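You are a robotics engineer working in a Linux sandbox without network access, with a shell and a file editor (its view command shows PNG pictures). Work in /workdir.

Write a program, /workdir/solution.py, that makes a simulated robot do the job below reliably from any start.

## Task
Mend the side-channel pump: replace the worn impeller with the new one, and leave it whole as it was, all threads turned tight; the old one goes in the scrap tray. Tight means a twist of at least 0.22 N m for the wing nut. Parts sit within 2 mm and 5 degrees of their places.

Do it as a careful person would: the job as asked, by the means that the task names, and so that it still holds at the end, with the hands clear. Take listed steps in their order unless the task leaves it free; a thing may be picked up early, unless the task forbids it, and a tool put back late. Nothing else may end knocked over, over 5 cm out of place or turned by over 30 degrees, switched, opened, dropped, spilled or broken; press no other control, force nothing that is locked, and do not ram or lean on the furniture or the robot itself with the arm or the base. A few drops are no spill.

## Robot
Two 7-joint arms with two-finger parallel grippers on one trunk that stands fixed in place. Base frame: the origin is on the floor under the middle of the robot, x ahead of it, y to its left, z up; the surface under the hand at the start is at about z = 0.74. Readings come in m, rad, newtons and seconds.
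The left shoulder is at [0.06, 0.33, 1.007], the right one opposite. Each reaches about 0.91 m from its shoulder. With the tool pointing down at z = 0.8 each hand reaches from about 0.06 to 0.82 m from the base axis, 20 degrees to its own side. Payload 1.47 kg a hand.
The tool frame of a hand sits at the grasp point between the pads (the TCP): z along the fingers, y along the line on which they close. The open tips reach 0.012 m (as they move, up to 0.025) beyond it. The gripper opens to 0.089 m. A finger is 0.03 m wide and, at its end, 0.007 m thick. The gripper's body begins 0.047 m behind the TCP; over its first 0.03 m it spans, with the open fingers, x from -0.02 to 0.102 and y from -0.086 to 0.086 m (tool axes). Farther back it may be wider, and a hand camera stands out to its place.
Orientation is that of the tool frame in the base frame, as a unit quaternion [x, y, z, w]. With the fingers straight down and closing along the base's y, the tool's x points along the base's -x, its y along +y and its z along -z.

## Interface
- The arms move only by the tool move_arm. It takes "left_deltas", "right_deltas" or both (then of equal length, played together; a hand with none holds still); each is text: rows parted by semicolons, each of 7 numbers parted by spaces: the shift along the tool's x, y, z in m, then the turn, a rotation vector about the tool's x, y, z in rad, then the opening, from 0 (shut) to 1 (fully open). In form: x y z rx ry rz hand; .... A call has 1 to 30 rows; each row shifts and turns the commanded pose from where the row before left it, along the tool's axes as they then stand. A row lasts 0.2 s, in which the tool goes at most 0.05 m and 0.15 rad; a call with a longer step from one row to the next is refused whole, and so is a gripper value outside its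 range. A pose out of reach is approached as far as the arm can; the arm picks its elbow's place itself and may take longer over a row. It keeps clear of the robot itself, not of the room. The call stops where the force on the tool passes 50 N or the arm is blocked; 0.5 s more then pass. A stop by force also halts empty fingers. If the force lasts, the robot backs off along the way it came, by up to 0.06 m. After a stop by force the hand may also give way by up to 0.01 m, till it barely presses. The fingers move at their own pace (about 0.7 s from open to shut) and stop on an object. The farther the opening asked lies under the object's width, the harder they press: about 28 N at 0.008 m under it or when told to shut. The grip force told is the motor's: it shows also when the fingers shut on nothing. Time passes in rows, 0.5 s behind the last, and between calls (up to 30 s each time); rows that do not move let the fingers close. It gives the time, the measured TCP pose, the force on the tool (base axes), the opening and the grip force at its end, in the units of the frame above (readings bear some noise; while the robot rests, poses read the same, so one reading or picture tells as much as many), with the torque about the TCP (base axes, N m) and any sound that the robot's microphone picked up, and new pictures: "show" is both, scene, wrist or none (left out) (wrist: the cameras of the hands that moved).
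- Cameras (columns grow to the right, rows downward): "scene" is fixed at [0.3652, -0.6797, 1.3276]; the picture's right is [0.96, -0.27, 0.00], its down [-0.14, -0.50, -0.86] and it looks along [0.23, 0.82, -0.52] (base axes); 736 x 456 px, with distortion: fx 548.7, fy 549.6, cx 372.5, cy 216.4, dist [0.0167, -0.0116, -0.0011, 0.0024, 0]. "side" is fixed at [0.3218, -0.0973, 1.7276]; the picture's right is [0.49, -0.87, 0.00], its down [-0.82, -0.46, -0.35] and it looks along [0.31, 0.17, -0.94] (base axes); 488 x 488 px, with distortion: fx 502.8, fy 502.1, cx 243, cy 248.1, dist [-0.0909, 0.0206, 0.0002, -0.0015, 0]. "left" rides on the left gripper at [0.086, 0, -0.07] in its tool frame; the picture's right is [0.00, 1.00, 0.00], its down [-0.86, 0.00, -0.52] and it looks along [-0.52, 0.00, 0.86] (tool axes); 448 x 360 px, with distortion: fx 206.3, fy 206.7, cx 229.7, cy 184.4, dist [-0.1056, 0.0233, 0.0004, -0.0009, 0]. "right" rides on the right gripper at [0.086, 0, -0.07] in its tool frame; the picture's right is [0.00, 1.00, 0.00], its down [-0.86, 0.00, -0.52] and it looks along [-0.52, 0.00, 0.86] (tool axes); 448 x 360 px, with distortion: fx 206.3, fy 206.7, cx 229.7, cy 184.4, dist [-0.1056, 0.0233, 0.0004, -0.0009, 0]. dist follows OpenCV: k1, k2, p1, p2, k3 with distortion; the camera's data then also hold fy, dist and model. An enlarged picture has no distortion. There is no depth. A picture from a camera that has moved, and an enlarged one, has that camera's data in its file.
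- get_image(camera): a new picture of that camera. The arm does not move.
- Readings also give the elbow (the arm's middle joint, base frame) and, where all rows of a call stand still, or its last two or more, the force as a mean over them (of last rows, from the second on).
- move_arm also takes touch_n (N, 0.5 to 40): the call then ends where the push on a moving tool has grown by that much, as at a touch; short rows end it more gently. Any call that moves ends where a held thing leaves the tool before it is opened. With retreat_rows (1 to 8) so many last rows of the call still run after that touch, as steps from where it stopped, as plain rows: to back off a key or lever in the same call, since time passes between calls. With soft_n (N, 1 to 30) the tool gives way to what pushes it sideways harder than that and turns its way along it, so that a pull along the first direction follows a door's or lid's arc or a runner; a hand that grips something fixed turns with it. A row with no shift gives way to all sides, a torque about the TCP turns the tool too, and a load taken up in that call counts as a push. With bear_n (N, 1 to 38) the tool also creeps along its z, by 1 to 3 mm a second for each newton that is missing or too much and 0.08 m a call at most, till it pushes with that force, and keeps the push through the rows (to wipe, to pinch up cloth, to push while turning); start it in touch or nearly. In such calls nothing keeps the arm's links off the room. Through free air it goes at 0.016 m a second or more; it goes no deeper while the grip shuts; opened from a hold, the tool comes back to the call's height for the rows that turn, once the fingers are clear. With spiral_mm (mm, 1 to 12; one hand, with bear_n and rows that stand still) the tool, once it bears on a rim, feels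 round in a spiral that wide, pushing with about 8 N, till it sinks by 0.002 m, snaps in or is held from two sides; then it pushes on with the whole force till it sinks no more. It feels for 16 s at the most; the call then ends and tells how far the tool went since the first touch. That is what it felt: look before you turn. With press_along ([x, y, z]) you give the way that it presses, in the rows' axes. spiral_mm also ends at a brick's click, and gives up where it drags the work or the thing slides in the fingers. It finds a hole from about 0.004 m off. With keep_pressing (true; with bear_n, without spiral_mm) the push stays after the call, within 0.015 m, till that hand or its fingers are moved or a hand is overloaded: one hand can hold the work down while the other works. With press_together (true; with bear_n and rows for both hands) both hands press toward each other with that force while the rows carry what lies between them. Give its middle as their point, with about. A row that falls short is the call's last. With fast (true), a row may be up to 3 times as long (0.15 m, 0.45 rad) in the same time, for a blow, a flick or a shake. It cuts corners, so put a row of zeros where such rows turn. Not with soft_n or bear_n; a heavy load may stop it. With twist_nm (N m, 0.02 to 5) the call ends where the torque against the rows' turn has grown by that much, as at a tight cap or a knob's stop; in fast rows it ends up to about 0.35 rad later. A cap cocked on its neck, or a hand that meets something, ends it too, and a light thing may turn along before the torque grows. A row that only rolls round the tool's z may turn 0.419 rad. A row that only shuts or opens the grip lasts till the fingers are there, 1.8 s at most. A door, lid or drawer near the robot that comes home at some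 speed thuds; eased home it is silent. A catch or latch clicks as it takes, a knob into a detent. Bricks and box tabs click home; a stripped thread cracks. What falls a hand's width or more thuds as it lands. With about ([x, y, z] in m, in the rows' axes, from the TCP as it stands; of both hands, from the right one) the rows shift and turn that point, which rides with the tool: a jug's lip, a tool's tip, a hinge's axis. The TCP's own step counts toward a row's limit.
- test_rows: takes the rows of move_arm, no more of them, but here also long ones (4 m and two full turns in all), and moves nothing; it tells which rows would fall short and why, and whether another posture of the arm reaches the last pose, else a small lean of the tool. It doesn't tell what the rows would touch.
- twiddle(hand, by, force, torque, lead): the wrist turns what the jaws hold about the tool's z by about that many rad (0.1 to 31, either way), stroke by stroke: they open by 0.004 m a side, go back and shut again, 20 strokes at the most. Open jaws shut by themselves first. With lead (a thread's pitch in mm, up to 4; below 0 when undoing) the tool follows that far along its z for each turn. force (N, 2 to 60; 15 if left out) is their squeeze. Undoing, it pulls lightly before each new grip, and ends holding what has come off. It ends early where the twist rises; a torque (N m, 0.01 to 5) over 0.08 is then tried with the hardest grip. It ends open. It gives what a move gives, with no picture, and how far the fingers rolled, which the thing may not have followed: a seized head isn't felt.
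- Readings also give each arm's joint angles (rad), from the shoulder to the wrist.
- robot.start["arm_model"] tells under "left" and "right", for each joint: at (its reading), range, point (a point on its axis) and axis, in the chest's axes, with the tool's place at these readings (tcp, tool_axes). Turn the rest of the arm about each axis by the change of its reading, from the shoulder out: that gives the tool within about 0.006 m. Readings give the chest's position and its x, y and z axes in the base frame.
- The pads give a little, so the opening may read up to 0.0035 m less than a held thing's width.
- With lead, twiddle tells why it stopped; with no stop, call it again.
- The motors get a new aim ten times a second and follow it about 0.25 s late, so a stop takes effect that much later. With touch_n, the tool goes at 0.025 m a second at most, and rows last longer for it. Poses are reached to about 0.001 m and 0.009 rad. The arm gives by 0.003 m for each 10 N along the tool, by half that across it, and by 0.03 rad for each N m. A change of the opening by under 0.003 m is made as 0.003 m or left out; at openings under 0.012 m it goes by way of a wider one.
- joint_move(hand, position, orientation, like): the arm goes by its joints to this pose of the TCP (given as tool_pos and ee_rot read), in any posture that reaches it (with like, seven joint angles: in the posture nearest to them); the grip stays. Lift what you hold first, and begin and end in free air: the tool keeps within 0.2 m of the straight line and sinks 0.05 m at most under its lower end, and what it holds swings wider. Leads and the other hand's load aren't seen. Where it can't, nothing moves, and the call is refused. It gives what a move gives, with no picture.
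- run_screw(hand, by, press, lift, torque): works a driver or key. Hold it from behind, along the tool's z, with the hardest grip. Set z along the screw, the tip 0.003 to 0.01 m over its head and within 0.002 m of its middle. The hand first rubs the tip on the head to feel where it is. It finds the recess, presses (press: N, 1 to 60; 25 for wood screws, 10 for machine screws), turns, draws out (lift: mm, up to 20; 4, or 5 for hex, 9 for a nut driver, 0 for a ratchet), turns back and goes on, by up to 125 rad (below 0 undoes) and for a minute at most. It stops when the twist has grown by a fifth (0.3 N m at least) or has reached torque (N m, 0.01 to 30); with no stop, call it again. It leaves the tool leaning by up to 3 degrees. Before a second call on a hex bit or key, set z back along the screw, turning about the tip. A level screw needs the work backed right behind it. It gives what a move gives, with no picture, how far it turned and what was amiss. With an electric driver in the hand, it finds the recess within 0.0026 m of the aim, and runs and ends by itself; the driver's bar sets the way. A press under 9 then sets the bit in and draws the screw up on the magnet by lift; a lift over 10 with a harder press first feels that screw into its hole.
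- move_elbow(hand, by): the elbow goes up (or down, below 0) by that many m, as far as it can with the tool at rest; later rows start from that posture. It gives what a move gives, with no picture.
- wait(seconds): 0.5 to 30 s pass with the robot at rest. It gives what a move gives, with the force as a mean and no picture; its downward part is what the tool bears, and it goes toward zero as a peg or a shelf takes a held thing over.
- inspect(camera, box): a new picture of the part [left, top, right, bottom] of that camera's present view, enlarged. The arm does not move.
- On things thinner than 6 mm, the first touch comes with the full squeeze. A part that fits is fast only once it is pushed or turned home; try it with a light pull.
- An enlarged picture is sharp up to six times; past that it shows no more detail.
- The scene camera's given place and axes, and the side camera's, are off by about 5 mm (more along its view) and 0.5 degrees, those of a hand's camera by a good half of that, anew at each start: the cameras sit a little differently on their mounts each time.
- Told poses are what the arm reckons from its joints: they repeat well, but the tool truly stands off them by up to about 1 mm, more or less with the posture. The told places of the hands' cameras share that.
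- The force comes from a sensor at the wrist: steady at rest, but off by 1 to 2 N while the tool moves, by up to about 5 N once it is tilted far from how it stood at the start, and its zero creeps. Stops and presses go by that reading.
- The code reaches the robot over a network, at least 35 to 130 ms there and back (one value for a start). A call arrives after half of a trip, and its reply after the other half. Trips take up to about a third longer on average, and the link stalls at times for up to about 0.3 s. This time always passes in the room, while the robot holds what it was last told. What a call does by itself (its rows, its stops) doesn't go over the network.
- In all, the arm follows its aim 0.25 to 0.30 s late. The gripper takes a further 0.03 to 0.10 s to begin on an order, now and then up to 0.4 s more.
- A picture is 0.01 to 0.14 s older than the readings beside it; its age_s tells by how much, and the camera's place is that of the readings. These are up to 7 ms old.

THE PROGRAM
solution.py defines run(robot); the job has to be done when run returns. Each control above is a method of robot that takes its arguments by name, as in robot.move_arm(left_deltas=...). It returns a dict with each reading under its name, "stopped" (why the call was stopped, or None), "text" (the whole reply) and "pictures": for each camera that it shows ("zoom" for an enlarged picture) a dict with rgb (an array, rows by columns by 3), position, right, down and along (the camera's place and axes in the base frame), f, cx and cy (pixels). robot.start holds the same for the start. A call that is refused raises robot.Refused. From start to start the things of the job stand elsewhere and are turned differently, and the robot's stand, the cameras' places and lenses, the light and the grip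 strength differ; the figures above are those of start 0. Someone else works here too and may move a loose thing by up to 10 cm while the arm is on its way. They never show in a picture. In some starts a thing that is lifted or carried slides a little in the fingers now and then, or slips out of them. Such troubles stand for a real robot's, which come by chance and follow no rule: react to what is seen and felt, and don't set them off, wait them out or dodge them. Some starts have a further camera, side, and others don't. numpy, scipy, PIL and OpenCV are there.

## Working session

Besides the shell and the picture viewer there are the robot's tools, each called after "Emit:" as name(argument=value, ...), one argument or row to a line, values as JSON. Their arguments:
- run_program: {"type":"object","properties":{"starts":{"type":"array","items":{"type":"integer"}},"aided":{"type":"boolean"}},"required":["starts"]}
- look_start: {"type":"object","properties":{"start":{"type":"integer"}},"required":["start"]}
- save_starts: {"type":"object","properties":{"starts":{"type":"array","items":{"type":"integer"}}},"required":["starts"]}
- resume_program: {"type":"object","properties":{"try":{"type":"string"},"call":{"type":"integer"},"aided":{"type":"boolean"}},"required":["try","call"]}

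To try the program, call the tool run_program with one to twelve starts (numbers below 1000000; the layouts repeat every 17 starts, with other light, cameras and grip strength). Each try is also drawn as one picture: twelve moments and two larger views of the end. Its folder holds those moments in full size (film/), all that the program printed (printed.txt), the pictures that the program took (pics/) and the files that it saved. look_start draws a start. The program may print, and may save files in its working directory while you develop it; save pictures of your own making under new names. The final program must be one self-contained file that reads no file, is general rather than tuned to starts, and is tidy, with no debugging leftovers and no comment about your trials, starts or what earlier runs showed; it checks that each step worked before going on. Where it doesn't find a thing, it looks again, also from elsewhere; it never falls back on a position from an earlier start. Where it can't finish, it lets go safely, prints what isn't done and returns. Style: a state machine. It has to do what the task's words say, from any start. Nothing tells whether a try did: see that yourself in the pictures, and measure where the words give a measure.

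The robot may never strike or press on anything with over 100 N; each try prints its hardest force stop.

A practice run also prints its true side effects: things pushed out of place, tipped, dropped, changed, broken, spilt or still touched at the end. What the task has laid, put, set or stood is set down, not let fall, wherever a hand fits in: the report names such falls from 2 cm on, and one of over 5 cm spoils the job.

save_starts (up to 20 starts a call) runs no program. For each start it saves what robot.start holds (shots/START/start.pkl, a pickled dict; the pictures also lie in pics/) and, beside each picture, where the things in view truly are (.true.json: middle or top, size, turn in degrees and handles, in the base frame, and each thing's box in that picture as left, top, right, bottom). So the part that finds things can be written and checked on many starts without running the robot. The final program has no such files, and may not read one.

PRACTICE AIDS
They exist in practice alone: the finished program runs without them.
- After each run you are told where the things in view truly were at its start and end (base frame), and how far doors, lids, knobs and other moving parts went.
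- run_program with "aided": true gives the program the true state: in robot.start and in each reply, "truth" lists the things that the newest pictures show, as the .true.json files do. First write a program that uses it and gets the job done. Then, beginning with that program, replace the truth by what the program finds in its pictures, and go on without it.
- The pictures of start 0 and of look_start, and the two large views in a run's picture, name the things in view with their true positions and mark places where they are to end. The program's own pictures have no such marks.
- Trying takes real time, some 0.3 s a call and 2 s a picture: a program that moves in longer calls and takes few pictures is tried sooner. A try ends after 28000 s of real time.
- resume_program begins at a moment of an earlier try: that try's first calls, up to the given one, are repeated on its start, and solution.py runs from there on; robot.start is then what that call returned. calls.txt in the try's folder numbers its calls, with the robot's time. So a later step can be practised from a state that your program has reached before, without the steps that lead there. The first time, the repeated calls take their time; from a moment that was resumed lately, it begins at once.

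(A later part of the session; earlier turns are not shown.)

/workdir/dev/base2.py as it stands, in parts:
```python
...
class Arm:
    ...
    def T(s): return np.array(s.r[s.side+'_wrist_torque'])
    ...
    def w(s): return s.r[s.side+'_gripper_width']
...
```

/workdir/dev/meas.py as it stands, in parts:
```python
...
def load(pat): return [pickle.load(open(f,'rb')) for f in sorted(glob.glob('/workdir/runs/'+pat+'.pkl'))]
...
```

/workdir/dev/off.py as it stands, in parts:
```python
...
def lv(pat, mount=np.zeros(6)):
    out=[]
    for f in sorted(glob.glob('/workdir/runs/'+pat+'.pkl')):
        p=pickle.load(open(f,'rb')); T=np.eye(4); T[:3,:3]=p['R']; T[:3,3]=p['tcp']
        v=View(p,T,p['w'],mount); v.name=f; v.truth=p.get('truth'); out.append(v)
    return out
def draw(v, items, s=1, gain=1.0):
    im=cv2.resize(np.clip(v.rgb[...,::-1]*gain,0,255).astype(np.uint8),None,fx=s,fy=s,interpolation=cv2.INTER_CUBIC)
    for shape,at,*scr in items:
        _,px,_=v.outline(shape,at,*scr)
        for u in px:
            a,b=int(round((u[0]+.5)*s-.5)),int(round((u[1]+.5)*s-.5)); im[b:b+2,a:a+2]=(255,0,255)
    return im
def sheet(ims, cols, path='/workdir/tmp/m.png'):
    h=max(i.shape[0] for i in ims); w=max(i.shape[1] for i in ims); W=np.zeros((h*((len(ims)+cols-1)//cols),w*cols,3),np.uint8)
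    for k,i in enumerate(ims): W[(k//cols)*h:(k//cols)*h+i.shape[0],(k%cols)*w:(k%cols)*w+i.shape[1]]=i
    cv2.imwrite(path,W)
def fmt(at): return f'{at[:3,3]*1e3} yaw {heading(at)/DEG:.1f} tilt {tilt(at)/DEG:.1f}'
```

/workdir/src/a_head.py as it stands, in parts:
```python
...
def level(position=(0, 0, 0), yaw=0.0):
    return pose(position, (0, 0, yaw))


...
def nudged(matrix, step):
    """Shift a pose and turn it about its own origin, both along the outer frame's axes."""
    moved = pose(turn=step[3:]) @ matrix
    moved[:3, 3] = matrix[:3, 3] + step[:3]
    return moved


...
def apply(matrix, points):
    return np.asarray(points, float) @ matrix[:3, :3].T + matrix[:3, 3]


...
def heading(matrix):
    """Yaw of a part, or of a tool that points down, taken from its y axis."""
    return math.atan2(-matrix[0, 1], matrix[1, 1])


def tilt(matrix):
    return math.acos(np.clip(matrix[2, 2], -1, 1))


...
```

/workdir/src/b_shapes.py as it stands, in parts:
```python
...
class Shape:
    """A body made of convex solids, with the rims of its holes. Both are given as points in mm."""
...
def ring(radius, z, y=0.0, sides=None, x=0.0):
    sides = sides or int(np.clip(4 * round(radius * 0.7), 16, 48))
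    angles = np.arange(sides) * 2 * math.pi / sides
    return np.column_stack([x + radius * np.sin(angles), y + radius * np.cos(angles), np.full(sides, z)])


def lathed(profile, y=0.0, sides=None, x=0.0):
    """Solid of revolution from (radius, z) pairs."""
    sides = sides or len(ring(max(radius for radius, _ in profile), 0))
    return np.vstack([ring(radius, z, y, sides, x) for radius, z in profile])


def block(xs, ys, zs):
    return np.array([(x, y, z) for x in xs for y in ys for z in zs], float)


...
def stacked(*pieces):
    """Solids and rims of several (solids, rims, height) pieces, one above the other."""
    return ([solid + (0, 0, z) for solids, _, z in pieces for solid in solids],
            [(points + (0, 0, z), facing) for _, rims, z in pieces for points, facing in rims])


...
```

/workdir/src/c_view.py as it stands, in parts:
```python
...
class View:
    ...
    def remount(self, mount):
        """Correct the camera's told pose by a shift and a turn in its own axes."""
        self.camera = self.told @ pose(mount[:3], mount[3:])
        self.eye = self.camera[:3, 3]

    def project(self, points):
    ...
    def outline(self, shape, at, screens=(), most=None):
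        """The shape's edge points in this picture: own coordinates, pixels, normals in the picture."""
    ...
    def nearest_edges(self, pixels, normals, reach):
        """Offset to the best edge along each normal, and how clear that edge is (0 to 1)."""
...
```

View /workdir/tmp/m.png

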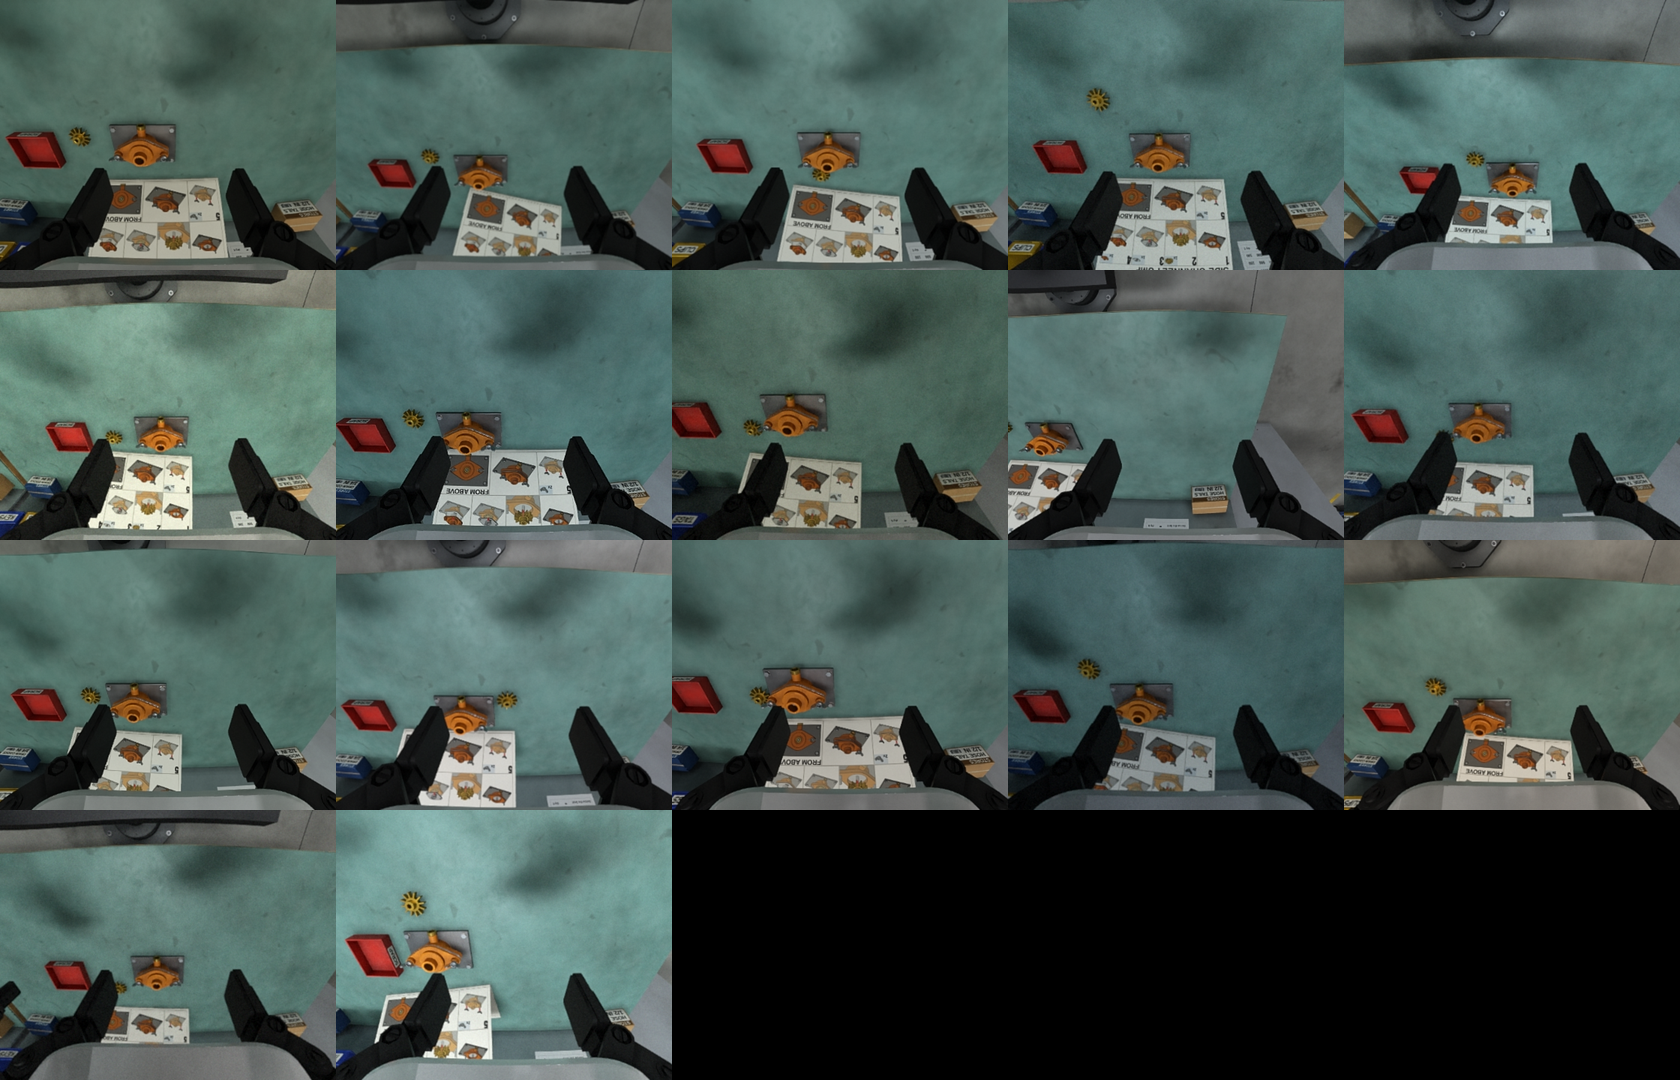

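```bash
cd /workdir; cat > dev/bundle.py <<'E'
import sys; sys.path.insert(0,'/workdir/dev')
from off import *
from scipy.spatial import cKDTree
P0=dict(bx=63,by=94,bz=8,body=38,fl=42.4,ear=12,flz=30,flc=.7,sy=62,out_r=11,out_z=22,cap_r=12.5,cap0=58,cap1=68,stud=3,studtop=75.5,studc=.8,pocket=32.4,
 pz=4.8,pc=.5,pb=20.8,pbc=1.1,pbore=12.7,port0=22.3,port1=30.2,porta=30,hole=3.6,pfl=0,
 cz=10,cc=1,step=32.4,stepz=18.8,stepc=1.2,cb=17.9,cbc=.8,ceb=11.2,cebc=1,cbore=11.8,chole=3.7,cfl=0,hex=5.77,hexz=50.6,hextop=3.9,shtop=53,pbz=18)
def build(p):
    class q: pass
    for k,v in p.items(): setattr(q,k,v)
    ST=(-q.sy,q.sy)
    def flange(*layers): return np.vstack([ring(r-i,z,y,36) for i,z in layers for r,y in ((q.fl,0),(q.ear,q.sy),(q.ear,-q.sy))])
    H=([block((-q.bx,q.bx),(-q.by,q.by),(0,q.bz)),lathed([(q.body,8),(q.body,q.flz)],sides=48),flange((0,q.flz),(0,44-q.flc),(q.flc,44)),
        lathed([(q.out_r,-q.cap0),(q.out_r,-30)],sides=32)[:,[2,0,1]]+(0,0,q.out_z),lathed([(q.cap_r,-q.cap1),(q.cap_r,-q.cap0)],sides=32)[:,[2,0,1]]+(0,0,q.out_z)]
        +[lathed([(q.stud,44),(q.stud,q.studtop-q.studc),(q.stud-q.studc,q.studtop)],y) for y in ST],[(ring(q.pocket,43.9),1)])
    PORT=np.array([(r*math.cos(a*q.porta/30*DEG),r*math.sin(a*q.porta/30*DEG),q.pz) for r,way in ((q.port0,1),(q.port1,-1)) for a in range(-30*way,31*way,10*way)])
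    PL=([flange((q.pfl,0),(q.pfl,q.pz-q.pc),(q.pfl+q.pc,q.pz)),lathed([(q.pb,q.pz),(q.pb,q.pbz-q.pbc),(q.pb-q.pbc,q.pbz)])],
        [(ring(q.pbore,q.pbz-.1,sides=36),1),(PORT,1),(PORT*(-1,1,1),1)]+[(ring(q.hole,q.pz,y),1) for y in ST])
    C=([flange((q.cfl,0),(q.cfl,q.cz-q.cc),(q.cfl+q.cc,q.cz)),lathed([(q.step,q.cz),(q.step,q.stepz-q.stepc),(q.step-q.stepc,q.stepz)]),lathed([(q.cb,q.stepz),(q.cb,38-q.cbc),(q.cb-q.cbc,38)],sides=48)]
        +[lathed([(q.ceb,q.cz),(q.ceb,19-q.cebc),(q.ceb-q.cebc,19)],y,sides=32) for y in ST],[(ring(q.cbore,37.9,sides=32),1)]+[(ring(q.chole,18.9,y),1) for y in ST])
    SH=[lathed([(q.hex,30),(q.hex,q.hexz),(q.hextop,q.shtop)],sides=6)],[]
    return dict(cover=Shape(*stacked((*H,0),(*PL,44),(*C,49)),spacing=1.5),plate=Shape(*stacked((*H,0),(*PL,44)),spacing=1.5),open=Shape(*H,spacing=1.5),empty=Shape(*stacked((*H,0),(*SH,0)),spacing=1.0))
sets=[('cover','006_start0/pump_890_*'),('cover','006_start0/cover_880_*'),('plate','006_start0/plate_870_*'),('open','007_start0/worn_870_*'),('empty','007_start0/empty_860_*'),('empty','007_start0/empty_side'),('plate','007_start0/plate_side'),('empty','007_start0/shaft'),('cover','006_start0/over')]
V=[(k,v) for k,pat in sets for v in lv(pat)]
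for k,v in V: print(k,v.name[-22:],v.tool[:3,3]*1e3, round(heading(v.tool)/DEG), round(tilt(v.tool)/DEG), v.focal)
m=np.load('tmp/cal0.npy'); mount=m[:6].copy(); at=level((0.61875,0.15128,0.74))
p=dict(P0); keys=list(p)
nuts=[(NUT_SHAPE,level((0.61875,0.15128+y*MM,0.808),90*DEG)) for y in STUDS]
def scr(v): return nuts if ('pump_' in v.name or 'over' in v.name) else []
def outl(S,at,mount):
    o=[]
    for k,v in V:
        v.remount(mount); o.append(v.outline(S[k],at,scr(v)))
    return o
for it,reach in enumerate((5,3,2.5,2,1.5,1.5)):
    S=build(p); base=outl(S,at,mount); res=[];W=[]
    for (k,v),(pts,px,n) in zip(V,base):
        off,cl=v.nearest_edges(px,n,reach); res.append(-off); W.append(np.sqrt(cl))
    res=np.concatenate(res); W=np.concatenate(W); J=[]
    for key in keys:
        e=0.03; S2=build({**p,key:p[key]+e}); col=[]
        for (pts,px,n),(pts2,px2,n2) in zip(base,outl(S2,at,mount)):
            d,i=cKDTree(pts2).query(pts); c=((px2[i]-px)*n).sum(1)/e; c[d>0.12e-3]=0; col.append(c)
        J.append(np.concatenate(col))
    for j in range(12):
        e=1e-5; st=np.zeros(12); st[j]=e; col=[]
        for (k,v),(pts,px,n) in zip(V,base):
            v.remount(mount+st[6:]); col.append(((v.project(apply(nudged(at,st[:6]),pts))-px)*n).sum(1)/e*1e-3)
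        J.append(np.concatenate(col))
    J=np.array(J).T
    prior=np.array([2.0]*len(keys)+[20,20,.1,.5,.5,20,3,3,3,7,7,7]); cur=np.array([p[k]-P0[k] for k in keys]+[0]*6+list(mount*1e3))
    x=np.zeros(J.shape[1])
    for _ in range(12):
        r=res+J@x; w=W*0.5/np.sqrt(1+(r/(0.3*reach))**2)/(0.3*reach)
        A=np.vstack([J*w[:,None],np.diag(1/prior)]); b=-np.concatenate([res*w,cur/prior]); x=np.linalg.lstsq(A,b,rcond=None)[0]
    sd=np.sqrt(np.diag(np.linalg.inv(A.T@A)))
    for k,d in zip(keys,x): p[k]+=d
    at=nudged(at,x[-12:-6]*1e-3); mount=mount+x[-6:]*1e-3
    print(it,'med',np.median(np.abs(r[W>.7])).round(3),fmt(at),mount*1e3,flush=True)
print({k:(round(p[k],2),round(s,2)) for k,s in zip(keys,sd)}); print(sd[-12:])
S=build(p); outl(S,at,mount)
sheet([draw(v,[(S[k],at,scr(v))]) for k,v in [V[i] for i in (0,5,8,12,16,20,21,22,23)]],3)
pickle.dump((p,at,mount),open('tmp/bundle.pkl','wb'))
E
time python dev/bundle.py 2>&1 | sed 's/np.float64//g'
```

```text
cover tart0/pump_890_120.pkl [620.2 149.9 889.9] 102 180 [446.6 446.6]
cover tart0/pump_890_210.pkl [620.1 150.4 889.9] -168 180 [446.8 446.8]
cover start0/pump_890_30.pkl [619.5 149.2 889.8] 12 180 [446.8 446.8]
cover tart0/pump_890_300.pkl [620.  150.3 890.1] -78 180 [446.8 446.8]
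cover art0/cover_880_120.pkl [620.  150.5 879.7] 102 180 [421.3 421.3]
cover art0/cover_880_210.pkl [619.8 150.3 879.7] -168 180 [423.5 423.5]
cover tart0/cover_880_30.pkl [619.6 150.1 879.4] 12 180 [424.2 424.2]
cover art0/cover_880_300.pkl [620.1 150.3 879.8] -78 180 [423.8 423.8]
plate art0/plate_870_120.pkl [620.3 150.3 870. ] 102 180 [423.5 423.5]
plate art0/plate_870_210.pkl [620.2 150.1 869.9] -168 180 [423.8 423.8]
plate tart0/plate_870_30.pkl [620.3 149.4 870.2] 12 180 [423.5 423.5]
plate art0/plate_870_300.pkl [620.  150.  869.9] -78 180 [424. 424.]
open tart0/worn_870_120.pkl [619.9 150.6 869.8] 102 180 [512.3 512.3]
open tart0/worn_870_210.pkl [619.9 150.4 869.9] -168 180 [512.3 512.3]
open start0/worn_870_30.pkl [620.1 149.5 870. ] 12 180 [516. 516.]
open tart0/worn_870_300.pkl [620.  150.3 869.8] -78 180 [512.6 512.6]
empty art0/empty_860_120.pkl [620.1 150.1 859.9] 102 180 [486.3 486.3]
empty art0/empty_860_210.pkl [620.2 150.3 859.9] -168 180 [486.3 486.3]
empty tart0/empty_860_30.pkl [620.3 149.9 859.4] 12 180 [486.6 486.6]
empty art0/empty_860_300.pkl [620.  150.4 860.6] -78 180 [490.2 490.2]
empty _start0/empty_side.pkl [570.1 136.5 898.6] 15 145 [496.2 496.2]
plate _start0/plate_side.pkl [570.5 136.4 913.3] 15 145 [492.4 492.4]
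empty s/007_start0/shaft.pkl [619.9 150.4 859.6] 15 180 [1504.6 1504.6]
cover ns/006_start0/over.pkl [550.3 149.7 949.8] 15 180 [206.3 206.7]
0 med 0.623 [618.68 151.32 739.54] yaw 0.3 tilt 0.1 [ 1.33 -0.36  2.11  0.76  4.24 -5.56]
1 med 0.463 [618.66 151.33 739.04] yaw 0.4 tilt 0.1 [ 1.25 -0.67  1.91  0.65  4.66 -5.65]
2 med 0.401 [618.65 151.35 738.64] yaw 0.4 tilt 0.2 [ 1.2  -0.99  1.28  0.29  4.9  -5.52]
3 med 0.375 [618.65 151.36 738.27] yaw 0.4 tilt 0.2 [ 1.17 -1.24  0.82 -0.48  5.09 -5.73]
4 med 0.331 [618.64 151.37 738.25] yaw 0.4 tilt 0.2 [ 1.17 -1.22  0.74  0.07  5.13 -5.69]
5 med 0.294 [618.64 151.37 738.18] yaw 0.4 tilt 0.2 [ 1.16 -1.28  0.55 -0.12  5.22 -5.76]
{'bx': ((63.35), (0.03)), 'by': ((93.1), (0.04)), 'bz': ((10.87), (0.04)), 'body': ((39.98), (0.16)), 'fl': ((42.93), (0.02)), 'ear': ((12.9), (0.01)), 'flz': ((31.53), (0.04)), 'flc': ((-0.02), (0.01)), 'sy': ((61.87), (0.03)), 'out_r': ((10.97), (0.02)), 'out_z': ((23.6), (0.04)), 'cap_r': ((12.1), (0.02)), 'cap0': ((60.63), (0.04)), 'cap1': ((71.19), (0.05)), 'stud': ((3.94), (0.01)), 'studtop': ((75.94), (0.03)), 'studc': ((1.22), (0.02)), 'pocket': ((32.61), (0.02)), 'pz': ((5.34), (0.05)), 'pc': ((-0.0), (0.04)), 'pb': ((20.92), (0.02)), 'pbc': ((1.37), (0.03)), 'pbore': ((12.7), (2.0)), 'port0': ((24.08), (0.05)), 'port1': ((31.01), (0.04)), 'porta': ((28.21), (0.13)), 'hole': ((4.94), (0.04)), 'pfl': ((0.18), (0.01)), 'cz': ((8.56), (0.03)), 'cc': ((0.97), (0.02)), 'step': ((32.91), (0.02)), 'stepz': ((17.53), (0.03)), 'stepc': ((-0.04), (0.02)), 'cb': ((17.91), (0.02)), 'cbc': ((0.89), (0.02)), 'ceb': ((10.93), (0.02)), 'cebc': ((0.79), (0.03)), 'cbore': ((11.84), (0.02)), 'chole': ((3.7), (2.0)), 'cfl': ((0.02), (0.01)), 'hex': ((5.8), (0.02)), 'hexz': ((50.65), (0.06)), 'hextop': ((3.75), (0.03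)), 'shtop': ((52.58), (0.07)), 'pbz': ((18.39), (0.04))}
[0.01 0.01 0.03 0.12 0.12 0.4  0.04 0.04 0.06 0.18 0.25 0.33]
real	3m52.043s
user	6m11.962s
sys	0m4.326s
```

View /workdir/tmp/m.png

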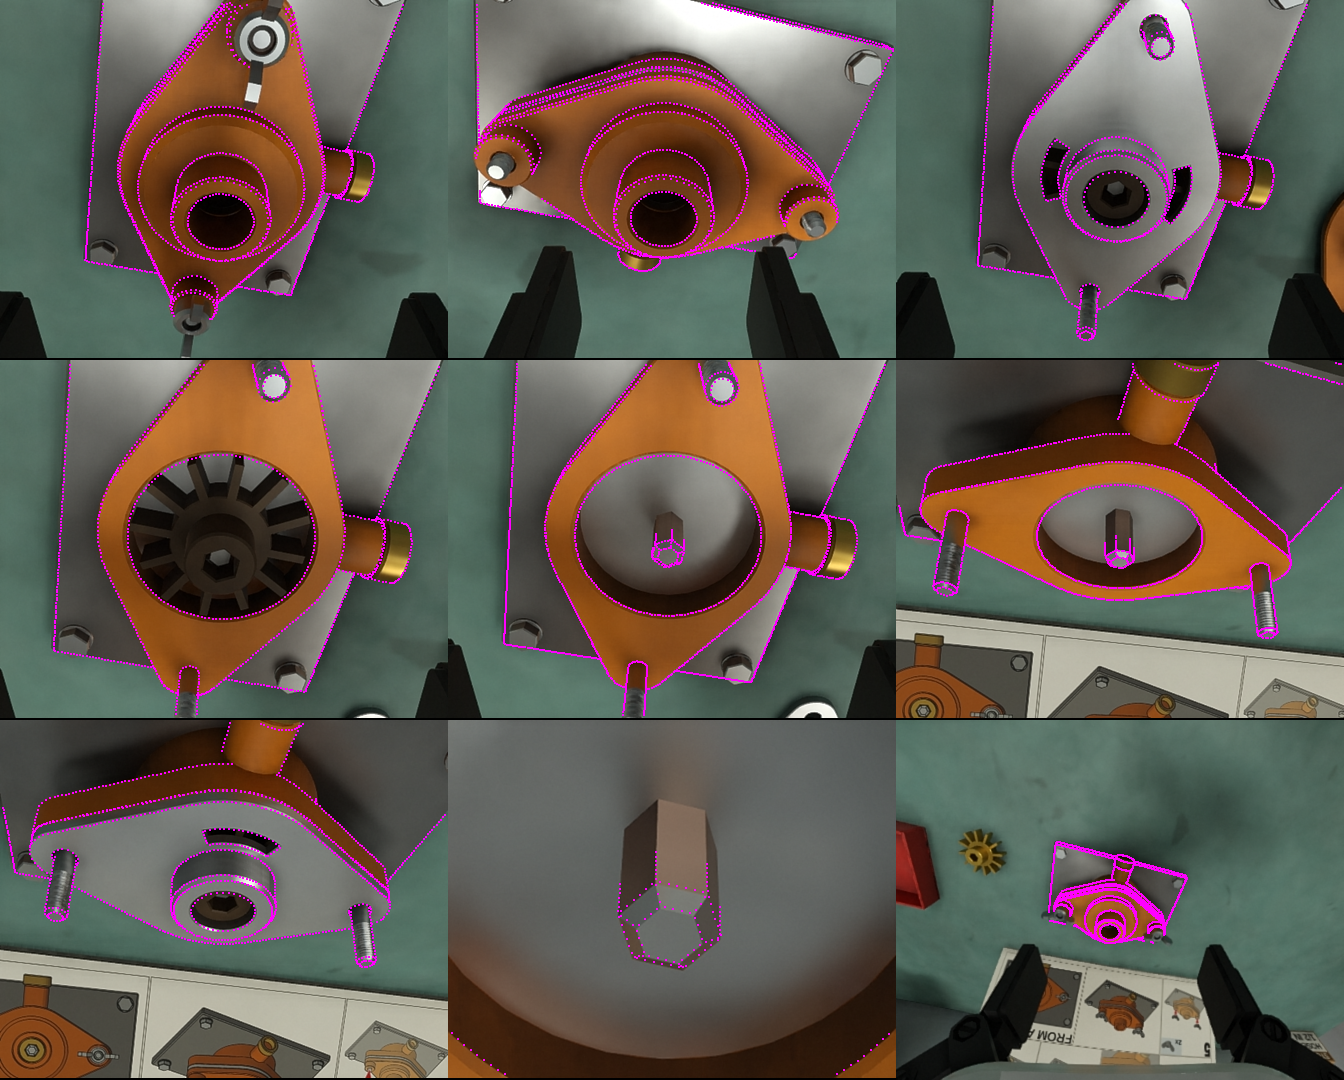

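```bash
cd /workdir; cat > dev/b2.py <<'E'
s=open('/workdir/dev/bundle.py').read(); exec(s[:s.index('for it,reach')])
p,at,mount=pickle.load(open('tmp/bundle.pkl','rb')); S=build(p); outl(S,at,mount)
ims=[]
for i,(x,y) in ((8,(140,110)),(8,(180,0)),(4,(180,0)),(16,(130,80)),(0,(180,0)),(6,(0,90))):
    k,v=V[i]; im=draw(v,[(S[k],at,scr(v))],4); ims.append(im[y*4:y*4+600,x*4:x*4+600])
sheet(ims,3)
E
python dev/b2.py >/dev/null
```

```text
(no output)
```

View /workdir/tmp/m.png

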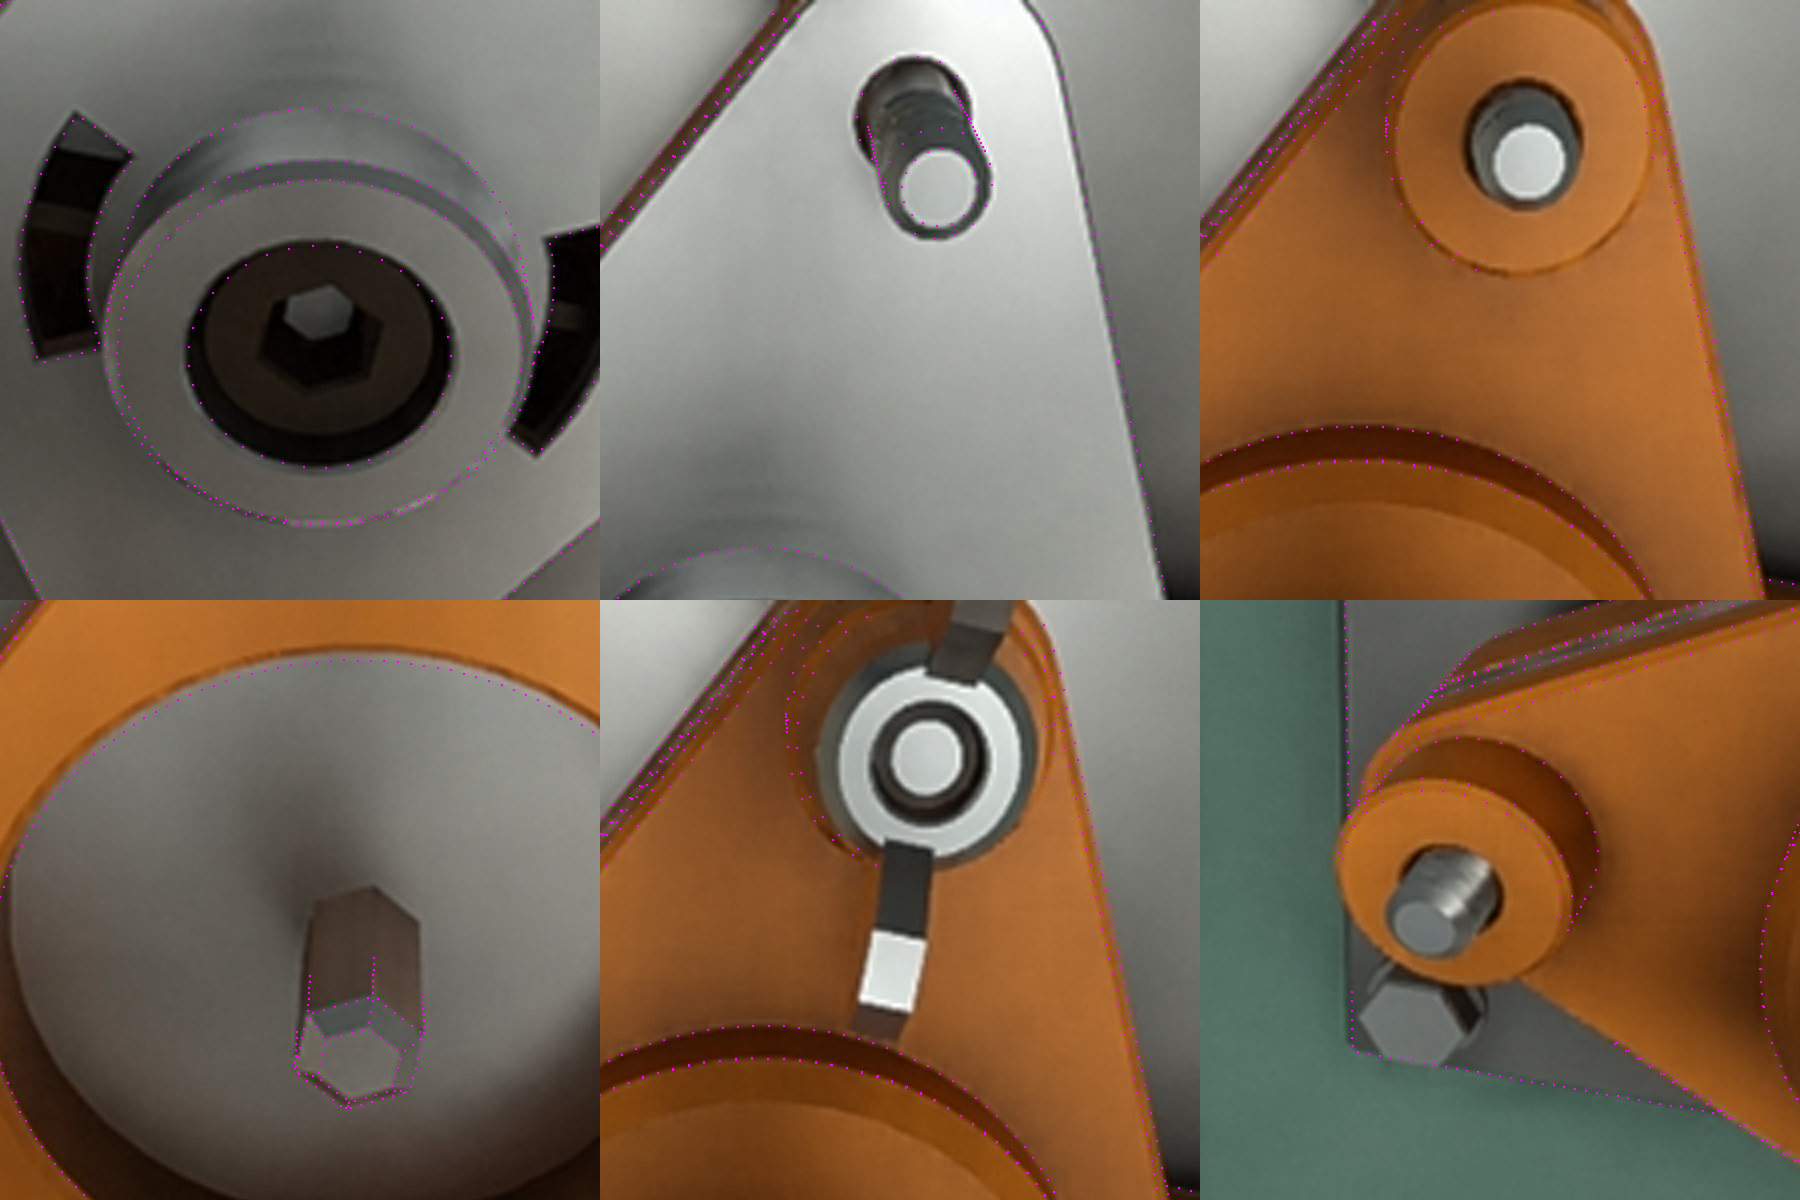

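```bash
cd /workdir; cat > dev/b2.py <<'E'
s=open('/workdir/dev/bundle.py').read(); exec(s[:s.index('for it,reach')])
p,at,mount=pickle.load(open('tmp/bundle.pkl','rb')); S=build(p); base=outl(S,at,mount)
pts,px,n=base[8]; r=np.hypot(*pts[:,:2].T)*1e3; i=np.flatnonzero(abs(r-12.7)<.5); print(len(i),pts[i[:3]]*1e3, V[8][1].nearest_edges(px[i],n[i],3), V[8][1].faint)
pts,px,n=base[8]; i=np.flatnonzero(np.hypot(*pts[:,:2].T)>0.066); print(len(i), (pts[i]*1e3).round(1)[:60])
E
python dev/b2.py | tail -80
```

```text
plate art0/plate_870_210.pkl [620.2 150.1 869.9] -168 180 [423.8 423.8]
plate tart0/plate_870_30.pkl [620.3 149.4 870.2] 12 180 [423.5 423.5]
plate art0/plate_870_300.pkl [620.  150.  869.9] -78 180 [424. 424.]
open tart0/worn_870_120.pkl [619.9 150.6 869.8] 102 180 [512.3 512.3]
open tart0/worn_870_210.pkl [619.9 150.4 869.9] -168 180 [512.3 512.3]
open start0/worn_870_30.pkl [620.1 149.5 870. ] 12 180 [516. 516.]
open tart0/worn_870_300.pkl [620.  150.3 869.8] -78 180 [512.6 512.6]
empty art0/empty_860_120.pkl [620.1 150.1 859.9] 102 180 [486.3 486.3]
empty art0/empty_860_210.pkl [620.2 150.3 859.9] -168 180 [486.3 486.3]
empty tart0/empty_860_30.pkl [620.3 149.9 859.4] 12 180 [486.6 486.6]
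empty art0/empty_860_300.pkl [620.  150.4 860.6] -78 180 [490.2 490.2]
empty _start0/empty_side.pkl [570.1 136.5 898.6] 15 145 [496.2 496.2]
plate _start0/plate_side.pkl [570.5 136.4 913.3] 15 145 [492.4 492.4]
empty s/007_start0/shaft.pkl [619.9 150.4 859.6] 15 180 [1504.6 1504.6]
cover ns/006_start0/over.pkl [550.3 149.7 949.8] 15 180 [206.3 206.7]
36 [[-1.1  12.6  62.29]
 [ 1.1  12.6  62.29]
 [ 3.27 12.22 62.29]] (array([ 0.5 ,  0.5 ,  0.  ,  0.25,  0.  ,  0.  , -0.25, -0.25, -0.25, -0.25, -0.25, -0.5 , -1.25, -1.5 , -1.5 , -1.75, -1.25, -1.5 , -1.75, -1.  , -1.25,
       -1.75, -1.  , -1.25, -0.75, -0.5 , -0.5 ,  0.  ,  0.  ,  0.5 ,  0.25,  0.25,  0.5 ,  0.25,  0.25,  0.  ]), array([1., 1., 1., 1., 1., 1., 1., 1., 1., 1., 1., 1., 1., 1., 1., 1., 1., 1., 1., 1., 1., 1., 1., 1., 1., 1., 1., 1., 1., 1., 1., 1., 1., 1., 1., 1.],
      dtype=float32)) 0.12
313 [[ 63.3 -50.3  10.9]
 [ 63.3 -48.8  10.9]
 [ 63.3 -47.3  10.9]
 [ 63.3 -45.8  10.9]
 [ 63.3 -44.3  10.9]
 [ 63.3 -42.8  10.9]
 [ 63.3 -41.3  10.9]
 [ 63.3 -39.8  10.9]
 [ 63.3 -38.3  10.9]
 [ 63.3 -36.8  10.9]
 [ 63.3 -35.3  10.9]
 [ 63.3 -33.8  10.9]
 [ 63.3 -32.3  10.9]
 [ 63.3 -30.8  10.9]
 [ 63.3 -29.3  10.9]
 [ 63.3 -27.8  10.9]
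 [ 63.3 -26.3  10.9]
 [ 63.3 -24.8  10.9]
 [ 63.3 -23.3  10.9]
 [ 63.3 -21.8  10.9]
 [ 63.3 -20.3  10.9]
 [ 63.3 -18.8  10.9]
 [ 63.3  18.8  10.9]
 [ 63.3  20.3  10.9]
 [ 63.3  21.8  10.9]
 [ 63.3  23.3  10.9]
 [ 63.3  24.8  10.9]
 [ 63.3  26.3  10.9]
 [ 63.3  27.8  10.9]
 [ 63.3  29.3  10.9]
 [ 63.3  30.8  10.9]
 [ 63.3  32.3  10.9]
 [ 63.3  33.8  10.9]
 [ 63.3  35.3  10.9]
 [ 63.3  36.8  10.9]
 [ 63.3  38.3  10.9]
 [ 63.3  39.8  10.9]
 [ 63.3  41.3  10.9]
 [ 63.3  42.8  10.9]
 [ 63.3  44.3  10.9]
 [ 63.3  45.8  10.9]
 [ 63.3  47.3  10.9]
 [ 63.3  48.8  10.9]
 [ 63.3  50.3  10.9]
 [ 63.3  51.8  10.9]
 [ 63.3  53.3  10.9]
 [ 63.3  54.8  10.9]
 [ 63.3  56.3  10.9]
 [ 63.3  57.8  10.9]
 [ 63.3  59.3  10.9]
 [ 63.3  60.8  10.9]
 [ 63.3  62.3  10.9]
 [ 63.3  63.8  10.9]
 [ 63.3  65.3  10.9]
 [ 63.3  66.8  10.9]
 [ 63.3  68.3  10.9]
 [ 63.3  69.8  10.9]
 [ 63.3  71.3  10.9]
 [ 63.3  72.8  10.9]
 [ 63.3  74.3  10.9]]
```

```bash
cd /workdir; cat > dev/b2.py <<'E'
s=open('/workdir/dev/bundle.py').read(); exec(s[:s.index('for it,reach')])
p,at,mount=pickle.load(open('tmp/bundle.pkl','rb')); print(p['pbore'],p['pbz']); S=build(p); base=outl(S,at,mount)
S2=build({**p,'pbore':p['pbore']+.03}); b2=outl(S2,at,mount)
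pts,px,n=base[8]; pts2,px2,n2=b2[8]
d,i=cKDTree(pts2).query(pts); print(len(pts),len(pts2),d.max(), (d>0).sum())
c=((px2[i]-px)*n).sum(1)/.03; print(c[d>0])
E
python dev/b2.py | tail -8; grep -n "pbore" dev/bundle.py | cut -c1-200
```

```text
empty _start0/empty_side.pkl [570.1 136.5 898.6] 15 145 [496.2 496.2]
plate _start0/plate_side.pkl [570.5 136.4 913.3] 15 145 [492.4 492.4]
empty s/007_start0/shaft.pkl [619.9 150.4 859.6] 15 180 [1504.6 1504.6]
cover ns/006_start0/over.pkl [550.3 149.7 949.8] 15 180 [206.3 206.7]
12.7 18.39094721306741
1503 1503 2.9885840942753932e-05 36
[-2.02 -2.04 -2.09 -2.15 -2.23 -2.32 -2.41 -2.49 -2.56 -2.6  -2.61 -2.59 -2.55 -2.5  -2.45 -2.41 -2.38 -2.36 -2.37 -2.38 -2.41 -2.46 -2.51 -2.55 -2.59 -2.6
 -2.58 -2.54 -2.47 -2.38 -2.29 -2.2  -2.13 -2.07 -2.03 -2.02]
5: pz=4.8,pc=.5,pb=20.8,pbc=1.1,pbore=12.7,port0=22.3,port1=30.2,porta=30,hole=3.6,pfl=0,
17:        [(ring(q.pbore,q.pbz-.1,sides=36),1),(PORT,1),(PORT*(-1,1,1),1)]+[(ring(q.hole,q.pz,y),1) for y in ST])
```

```bash
cd /workdir; python - <<'E'
s=open('dev/bundle.py').read()
s=s.replace("'over' in v.name","'/over' in v.name").replace("0.808),90*DEG)","0.808),90*DEG)")
s=s.replace("p=dict(P0); keys=list(p)","P0.update(bx=63,by=93,bz=10,body=40,fl=43,ear=13,flz=30,flc=0.01,out_z=22.5,cap_r=12,cap0=60,cap1=71,stud=4,studtop=75.3,studc=1.2,pocket=32.8,pz=5,pc=.01,pb=21,pbc=1.3,pbore=12.9,port0=24,port1=31,porta=28,hole=4.9,cz=8.5,cc=1,step=33,stepz=17.5,stepc=.01,cb=18,ceb=11,cebc=.8,chole=4.7,cbore=12)\np=dict(P0); keys=[k for k in p if k not in ('flc','pc','stepc')]")
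s=s.replace("+[0]*6+list(mount*1e3))","+[0,0,(at[2,3]-.74)*1e3,0,0,0]+list(mount*1e3))")
s=s.replace("[20,20,.1,.5,.5,20,3,3,3,7,7,7]","[20,20,.3,3,3,20,3,3,3,7,7,7]")
s=s.replace("enumerate((5,3,2.5,2,1.5,1.5))","enumerate((3,2.5,2,1.5,1.5,1.2,1.2))")
s=s.replace("mount=m[:6].copy()","mount=np.array([1.16,-1,1.8,0,5,-5.7])*1e-3")
s=s.replace("at=level((0.61875,0.15128,0.74))","at=level((0.61865,0.15137,0.7395),.4*DEG)")
open('dev/bundle.py','w').write(s)
E
export OMP_NUM_THREADS=1; time python dev/bundle.py 2>&1 | sed 's/np.float64//g' | tail -9
```

```text
0 med 0.506 [618.64 151.38 738.62] yaw 0.4 tilt 0.1 [ 1.33 -1.23  0.96 -0.89  4.22 -4.94]
1 med 0.398 [618.64 151.37 738.35] yaw 0.4 tilt 0.2 [ 1.26 -1.18  0.97 -0.06  4.66 -5.61]
2 med 0.378 [618.65 151.37 738.31] yaw 0.4 tilt 0.2 [ 1.19 -1.17  1.    0.11  5.04 -5.85]
3 med 0.346 [618.64 151.37 738.23] yaw 0.4 tilt 0.2 [ 1.14 -1.25  0.92  0.02  5.31 -6.02]
4 med 0.313 [618.64 151.37 738.28] yaw 0.4 tilt 0.2 [ 1.16 -1.23  0.87 -0.09  5.22 -5.75]
5 med 0.31 [618.64 151.37 738.27] yaw 0.4 tilt 0.2 [ 1.16 -1.24  0.8  -0.13  5.19 -5.7 ]
6 med 0.31 [618.64 151.37 738.28] yaw 0.4 tilt 0.2 [ 1.15 -1.26  0.78 -0.28  5.25 -5.72]
{'bx': ((63.21), (0.02)), 'by': ((92.91), (0.03)), 'bz': ((10.99), (0.03)), 'body': ((40.89), (0.1)), 'fl': ((42.86), (0.01)), 'ear': ((12.88), (0.01)), 'flz': ((31.61), (0.03)), 'sy': ((61.77), (0.02)), 'out_r': ((10.97), (0.02)), 'out_z': ((23.51), (0.03)), 'cap_r': ((11.65), (0.02)), 'cap0': ((60.52), (0.02)), 'cap1': ((71.58), (0.03)), 'stud': ((3.94), (0.01)), 'studtop': ((75.87), (0.03)), 'studc': ((1.22), (0.02)), 'pocket': ((32.66), (0.01)), 'pz': ((5.3), (0.02)), 'pb': ((20.87), (0.02)), 'pbc': ((1.37), (0.02)), 'pbore': ((12.9), (2.0)), 'port0': ((24.03), (0.04)), 'port1': ((30.94), (0.03)),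 'porta': ((28.16), (0.1)), 'hole': ((4.93), (0.04)), 'pfl': ((0.16), (0.01)), 'cz': ((7.51), (0.01)), 'cc': ((-0.41), (0.02)), 'step': ((32.83), (0.01)), 'stepz': ((17.56), (0.03)), 'cb': ((17.88), (0.01)), 'cbc': ((0.92), (0.02)), 'ceb': ((10.83), (0.02)), 'cebc': ((0.69), (0.02)), 'cbore': ((11.79), (0.02)), 'chole': ((4.82), (0.04)), 'cfl': ((0.38), (0.02)), 'hex': ((5.8), (0.02)), 'hexz': ((50.68), (0.05)), 'hextop': ((3.75), (0.03)), 'shtop': ((52.98), (0.05)), 'pbz': ((18.39), (0.03))}
[0.01 0.01 0.03 0.1  0.1  0.34 0.04 0.03 0.03 0.15 0.21 0.28]
real	4m6.775s
user	4m1.253s
sys	0m4.723s
```

```bash
cd /workdir; export OMP_NUM_THREADS=1; cat > dev/b2.py <<'E'
s=open('/workdir/dev/bundle.py').read()
s=s.replace("keys=[k for k in p if k not in ('flc','pc','stepc')]","keys=['pb','pbore','pbz']").replace("(3,2.5,2,1.5,1.5,1.2,1.2)","(3,)").replace("    J=np.array(J).T","    J=np.array(J).T; print(np.abs(J).sum(0)[:3], (np.abs(J)*W[:,None]).sum(0)[:3])")
exec(s[:s.index('S=build(p); outl(S,at,mount)\nsheet')])
print([ (len(b[0]), (abs(np.hypot(*b[0][:,:2].T)*1e3-12.9)<.3).sum()) for b in base])
E
python dev/b2.py | tail -5
```

```text
[2911.1     0.   1161.36] [2815.3     0.   1134.65]
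0 med 0.734 [618.48 151.42 738.59] yaw 0.5 tilt 0.3 [ 1.25 -1.14  0.81  0.45  4.74 -5.92]
{'pb': (np.float64(20.91), np.float64(0.03)), 'pbore': (np.float64(12.9), np.float64(2.0)), 'pbz': (np.float64(18.2), np.float64(0.06))}
[0.01 0.01 0.04 0.24 0.24 0.76 0.08 0.05 0.04 0.26 0.47 0.62]
[(1795, np.int64(0)), (2249, np.int64(0)), (2265, np.int64(0)), (1755, np.int64(0)), (1896, np.int64(0)), (2392, np.int64(0)), (2407, np.int64(0)), (1857, np.int64(0)), (1508, np.int64(36)), (1846, np.int64(36)), (1802, np.int64(36)), (1483, np.int64(36)), (1051, np.int64(0)), (1091, np.int64(0)), (1008, np.int64(0)), (1017, np.int64(0)), (1610, np.int64(0)), (1646, np.int64(0)), (1560, np.int64(0)), (1566, np.int64(0)), (1407, np.int64(0)), (1420, np.int64(36)), (119, np.int64(0)), (2463, np.int64(0))]
```

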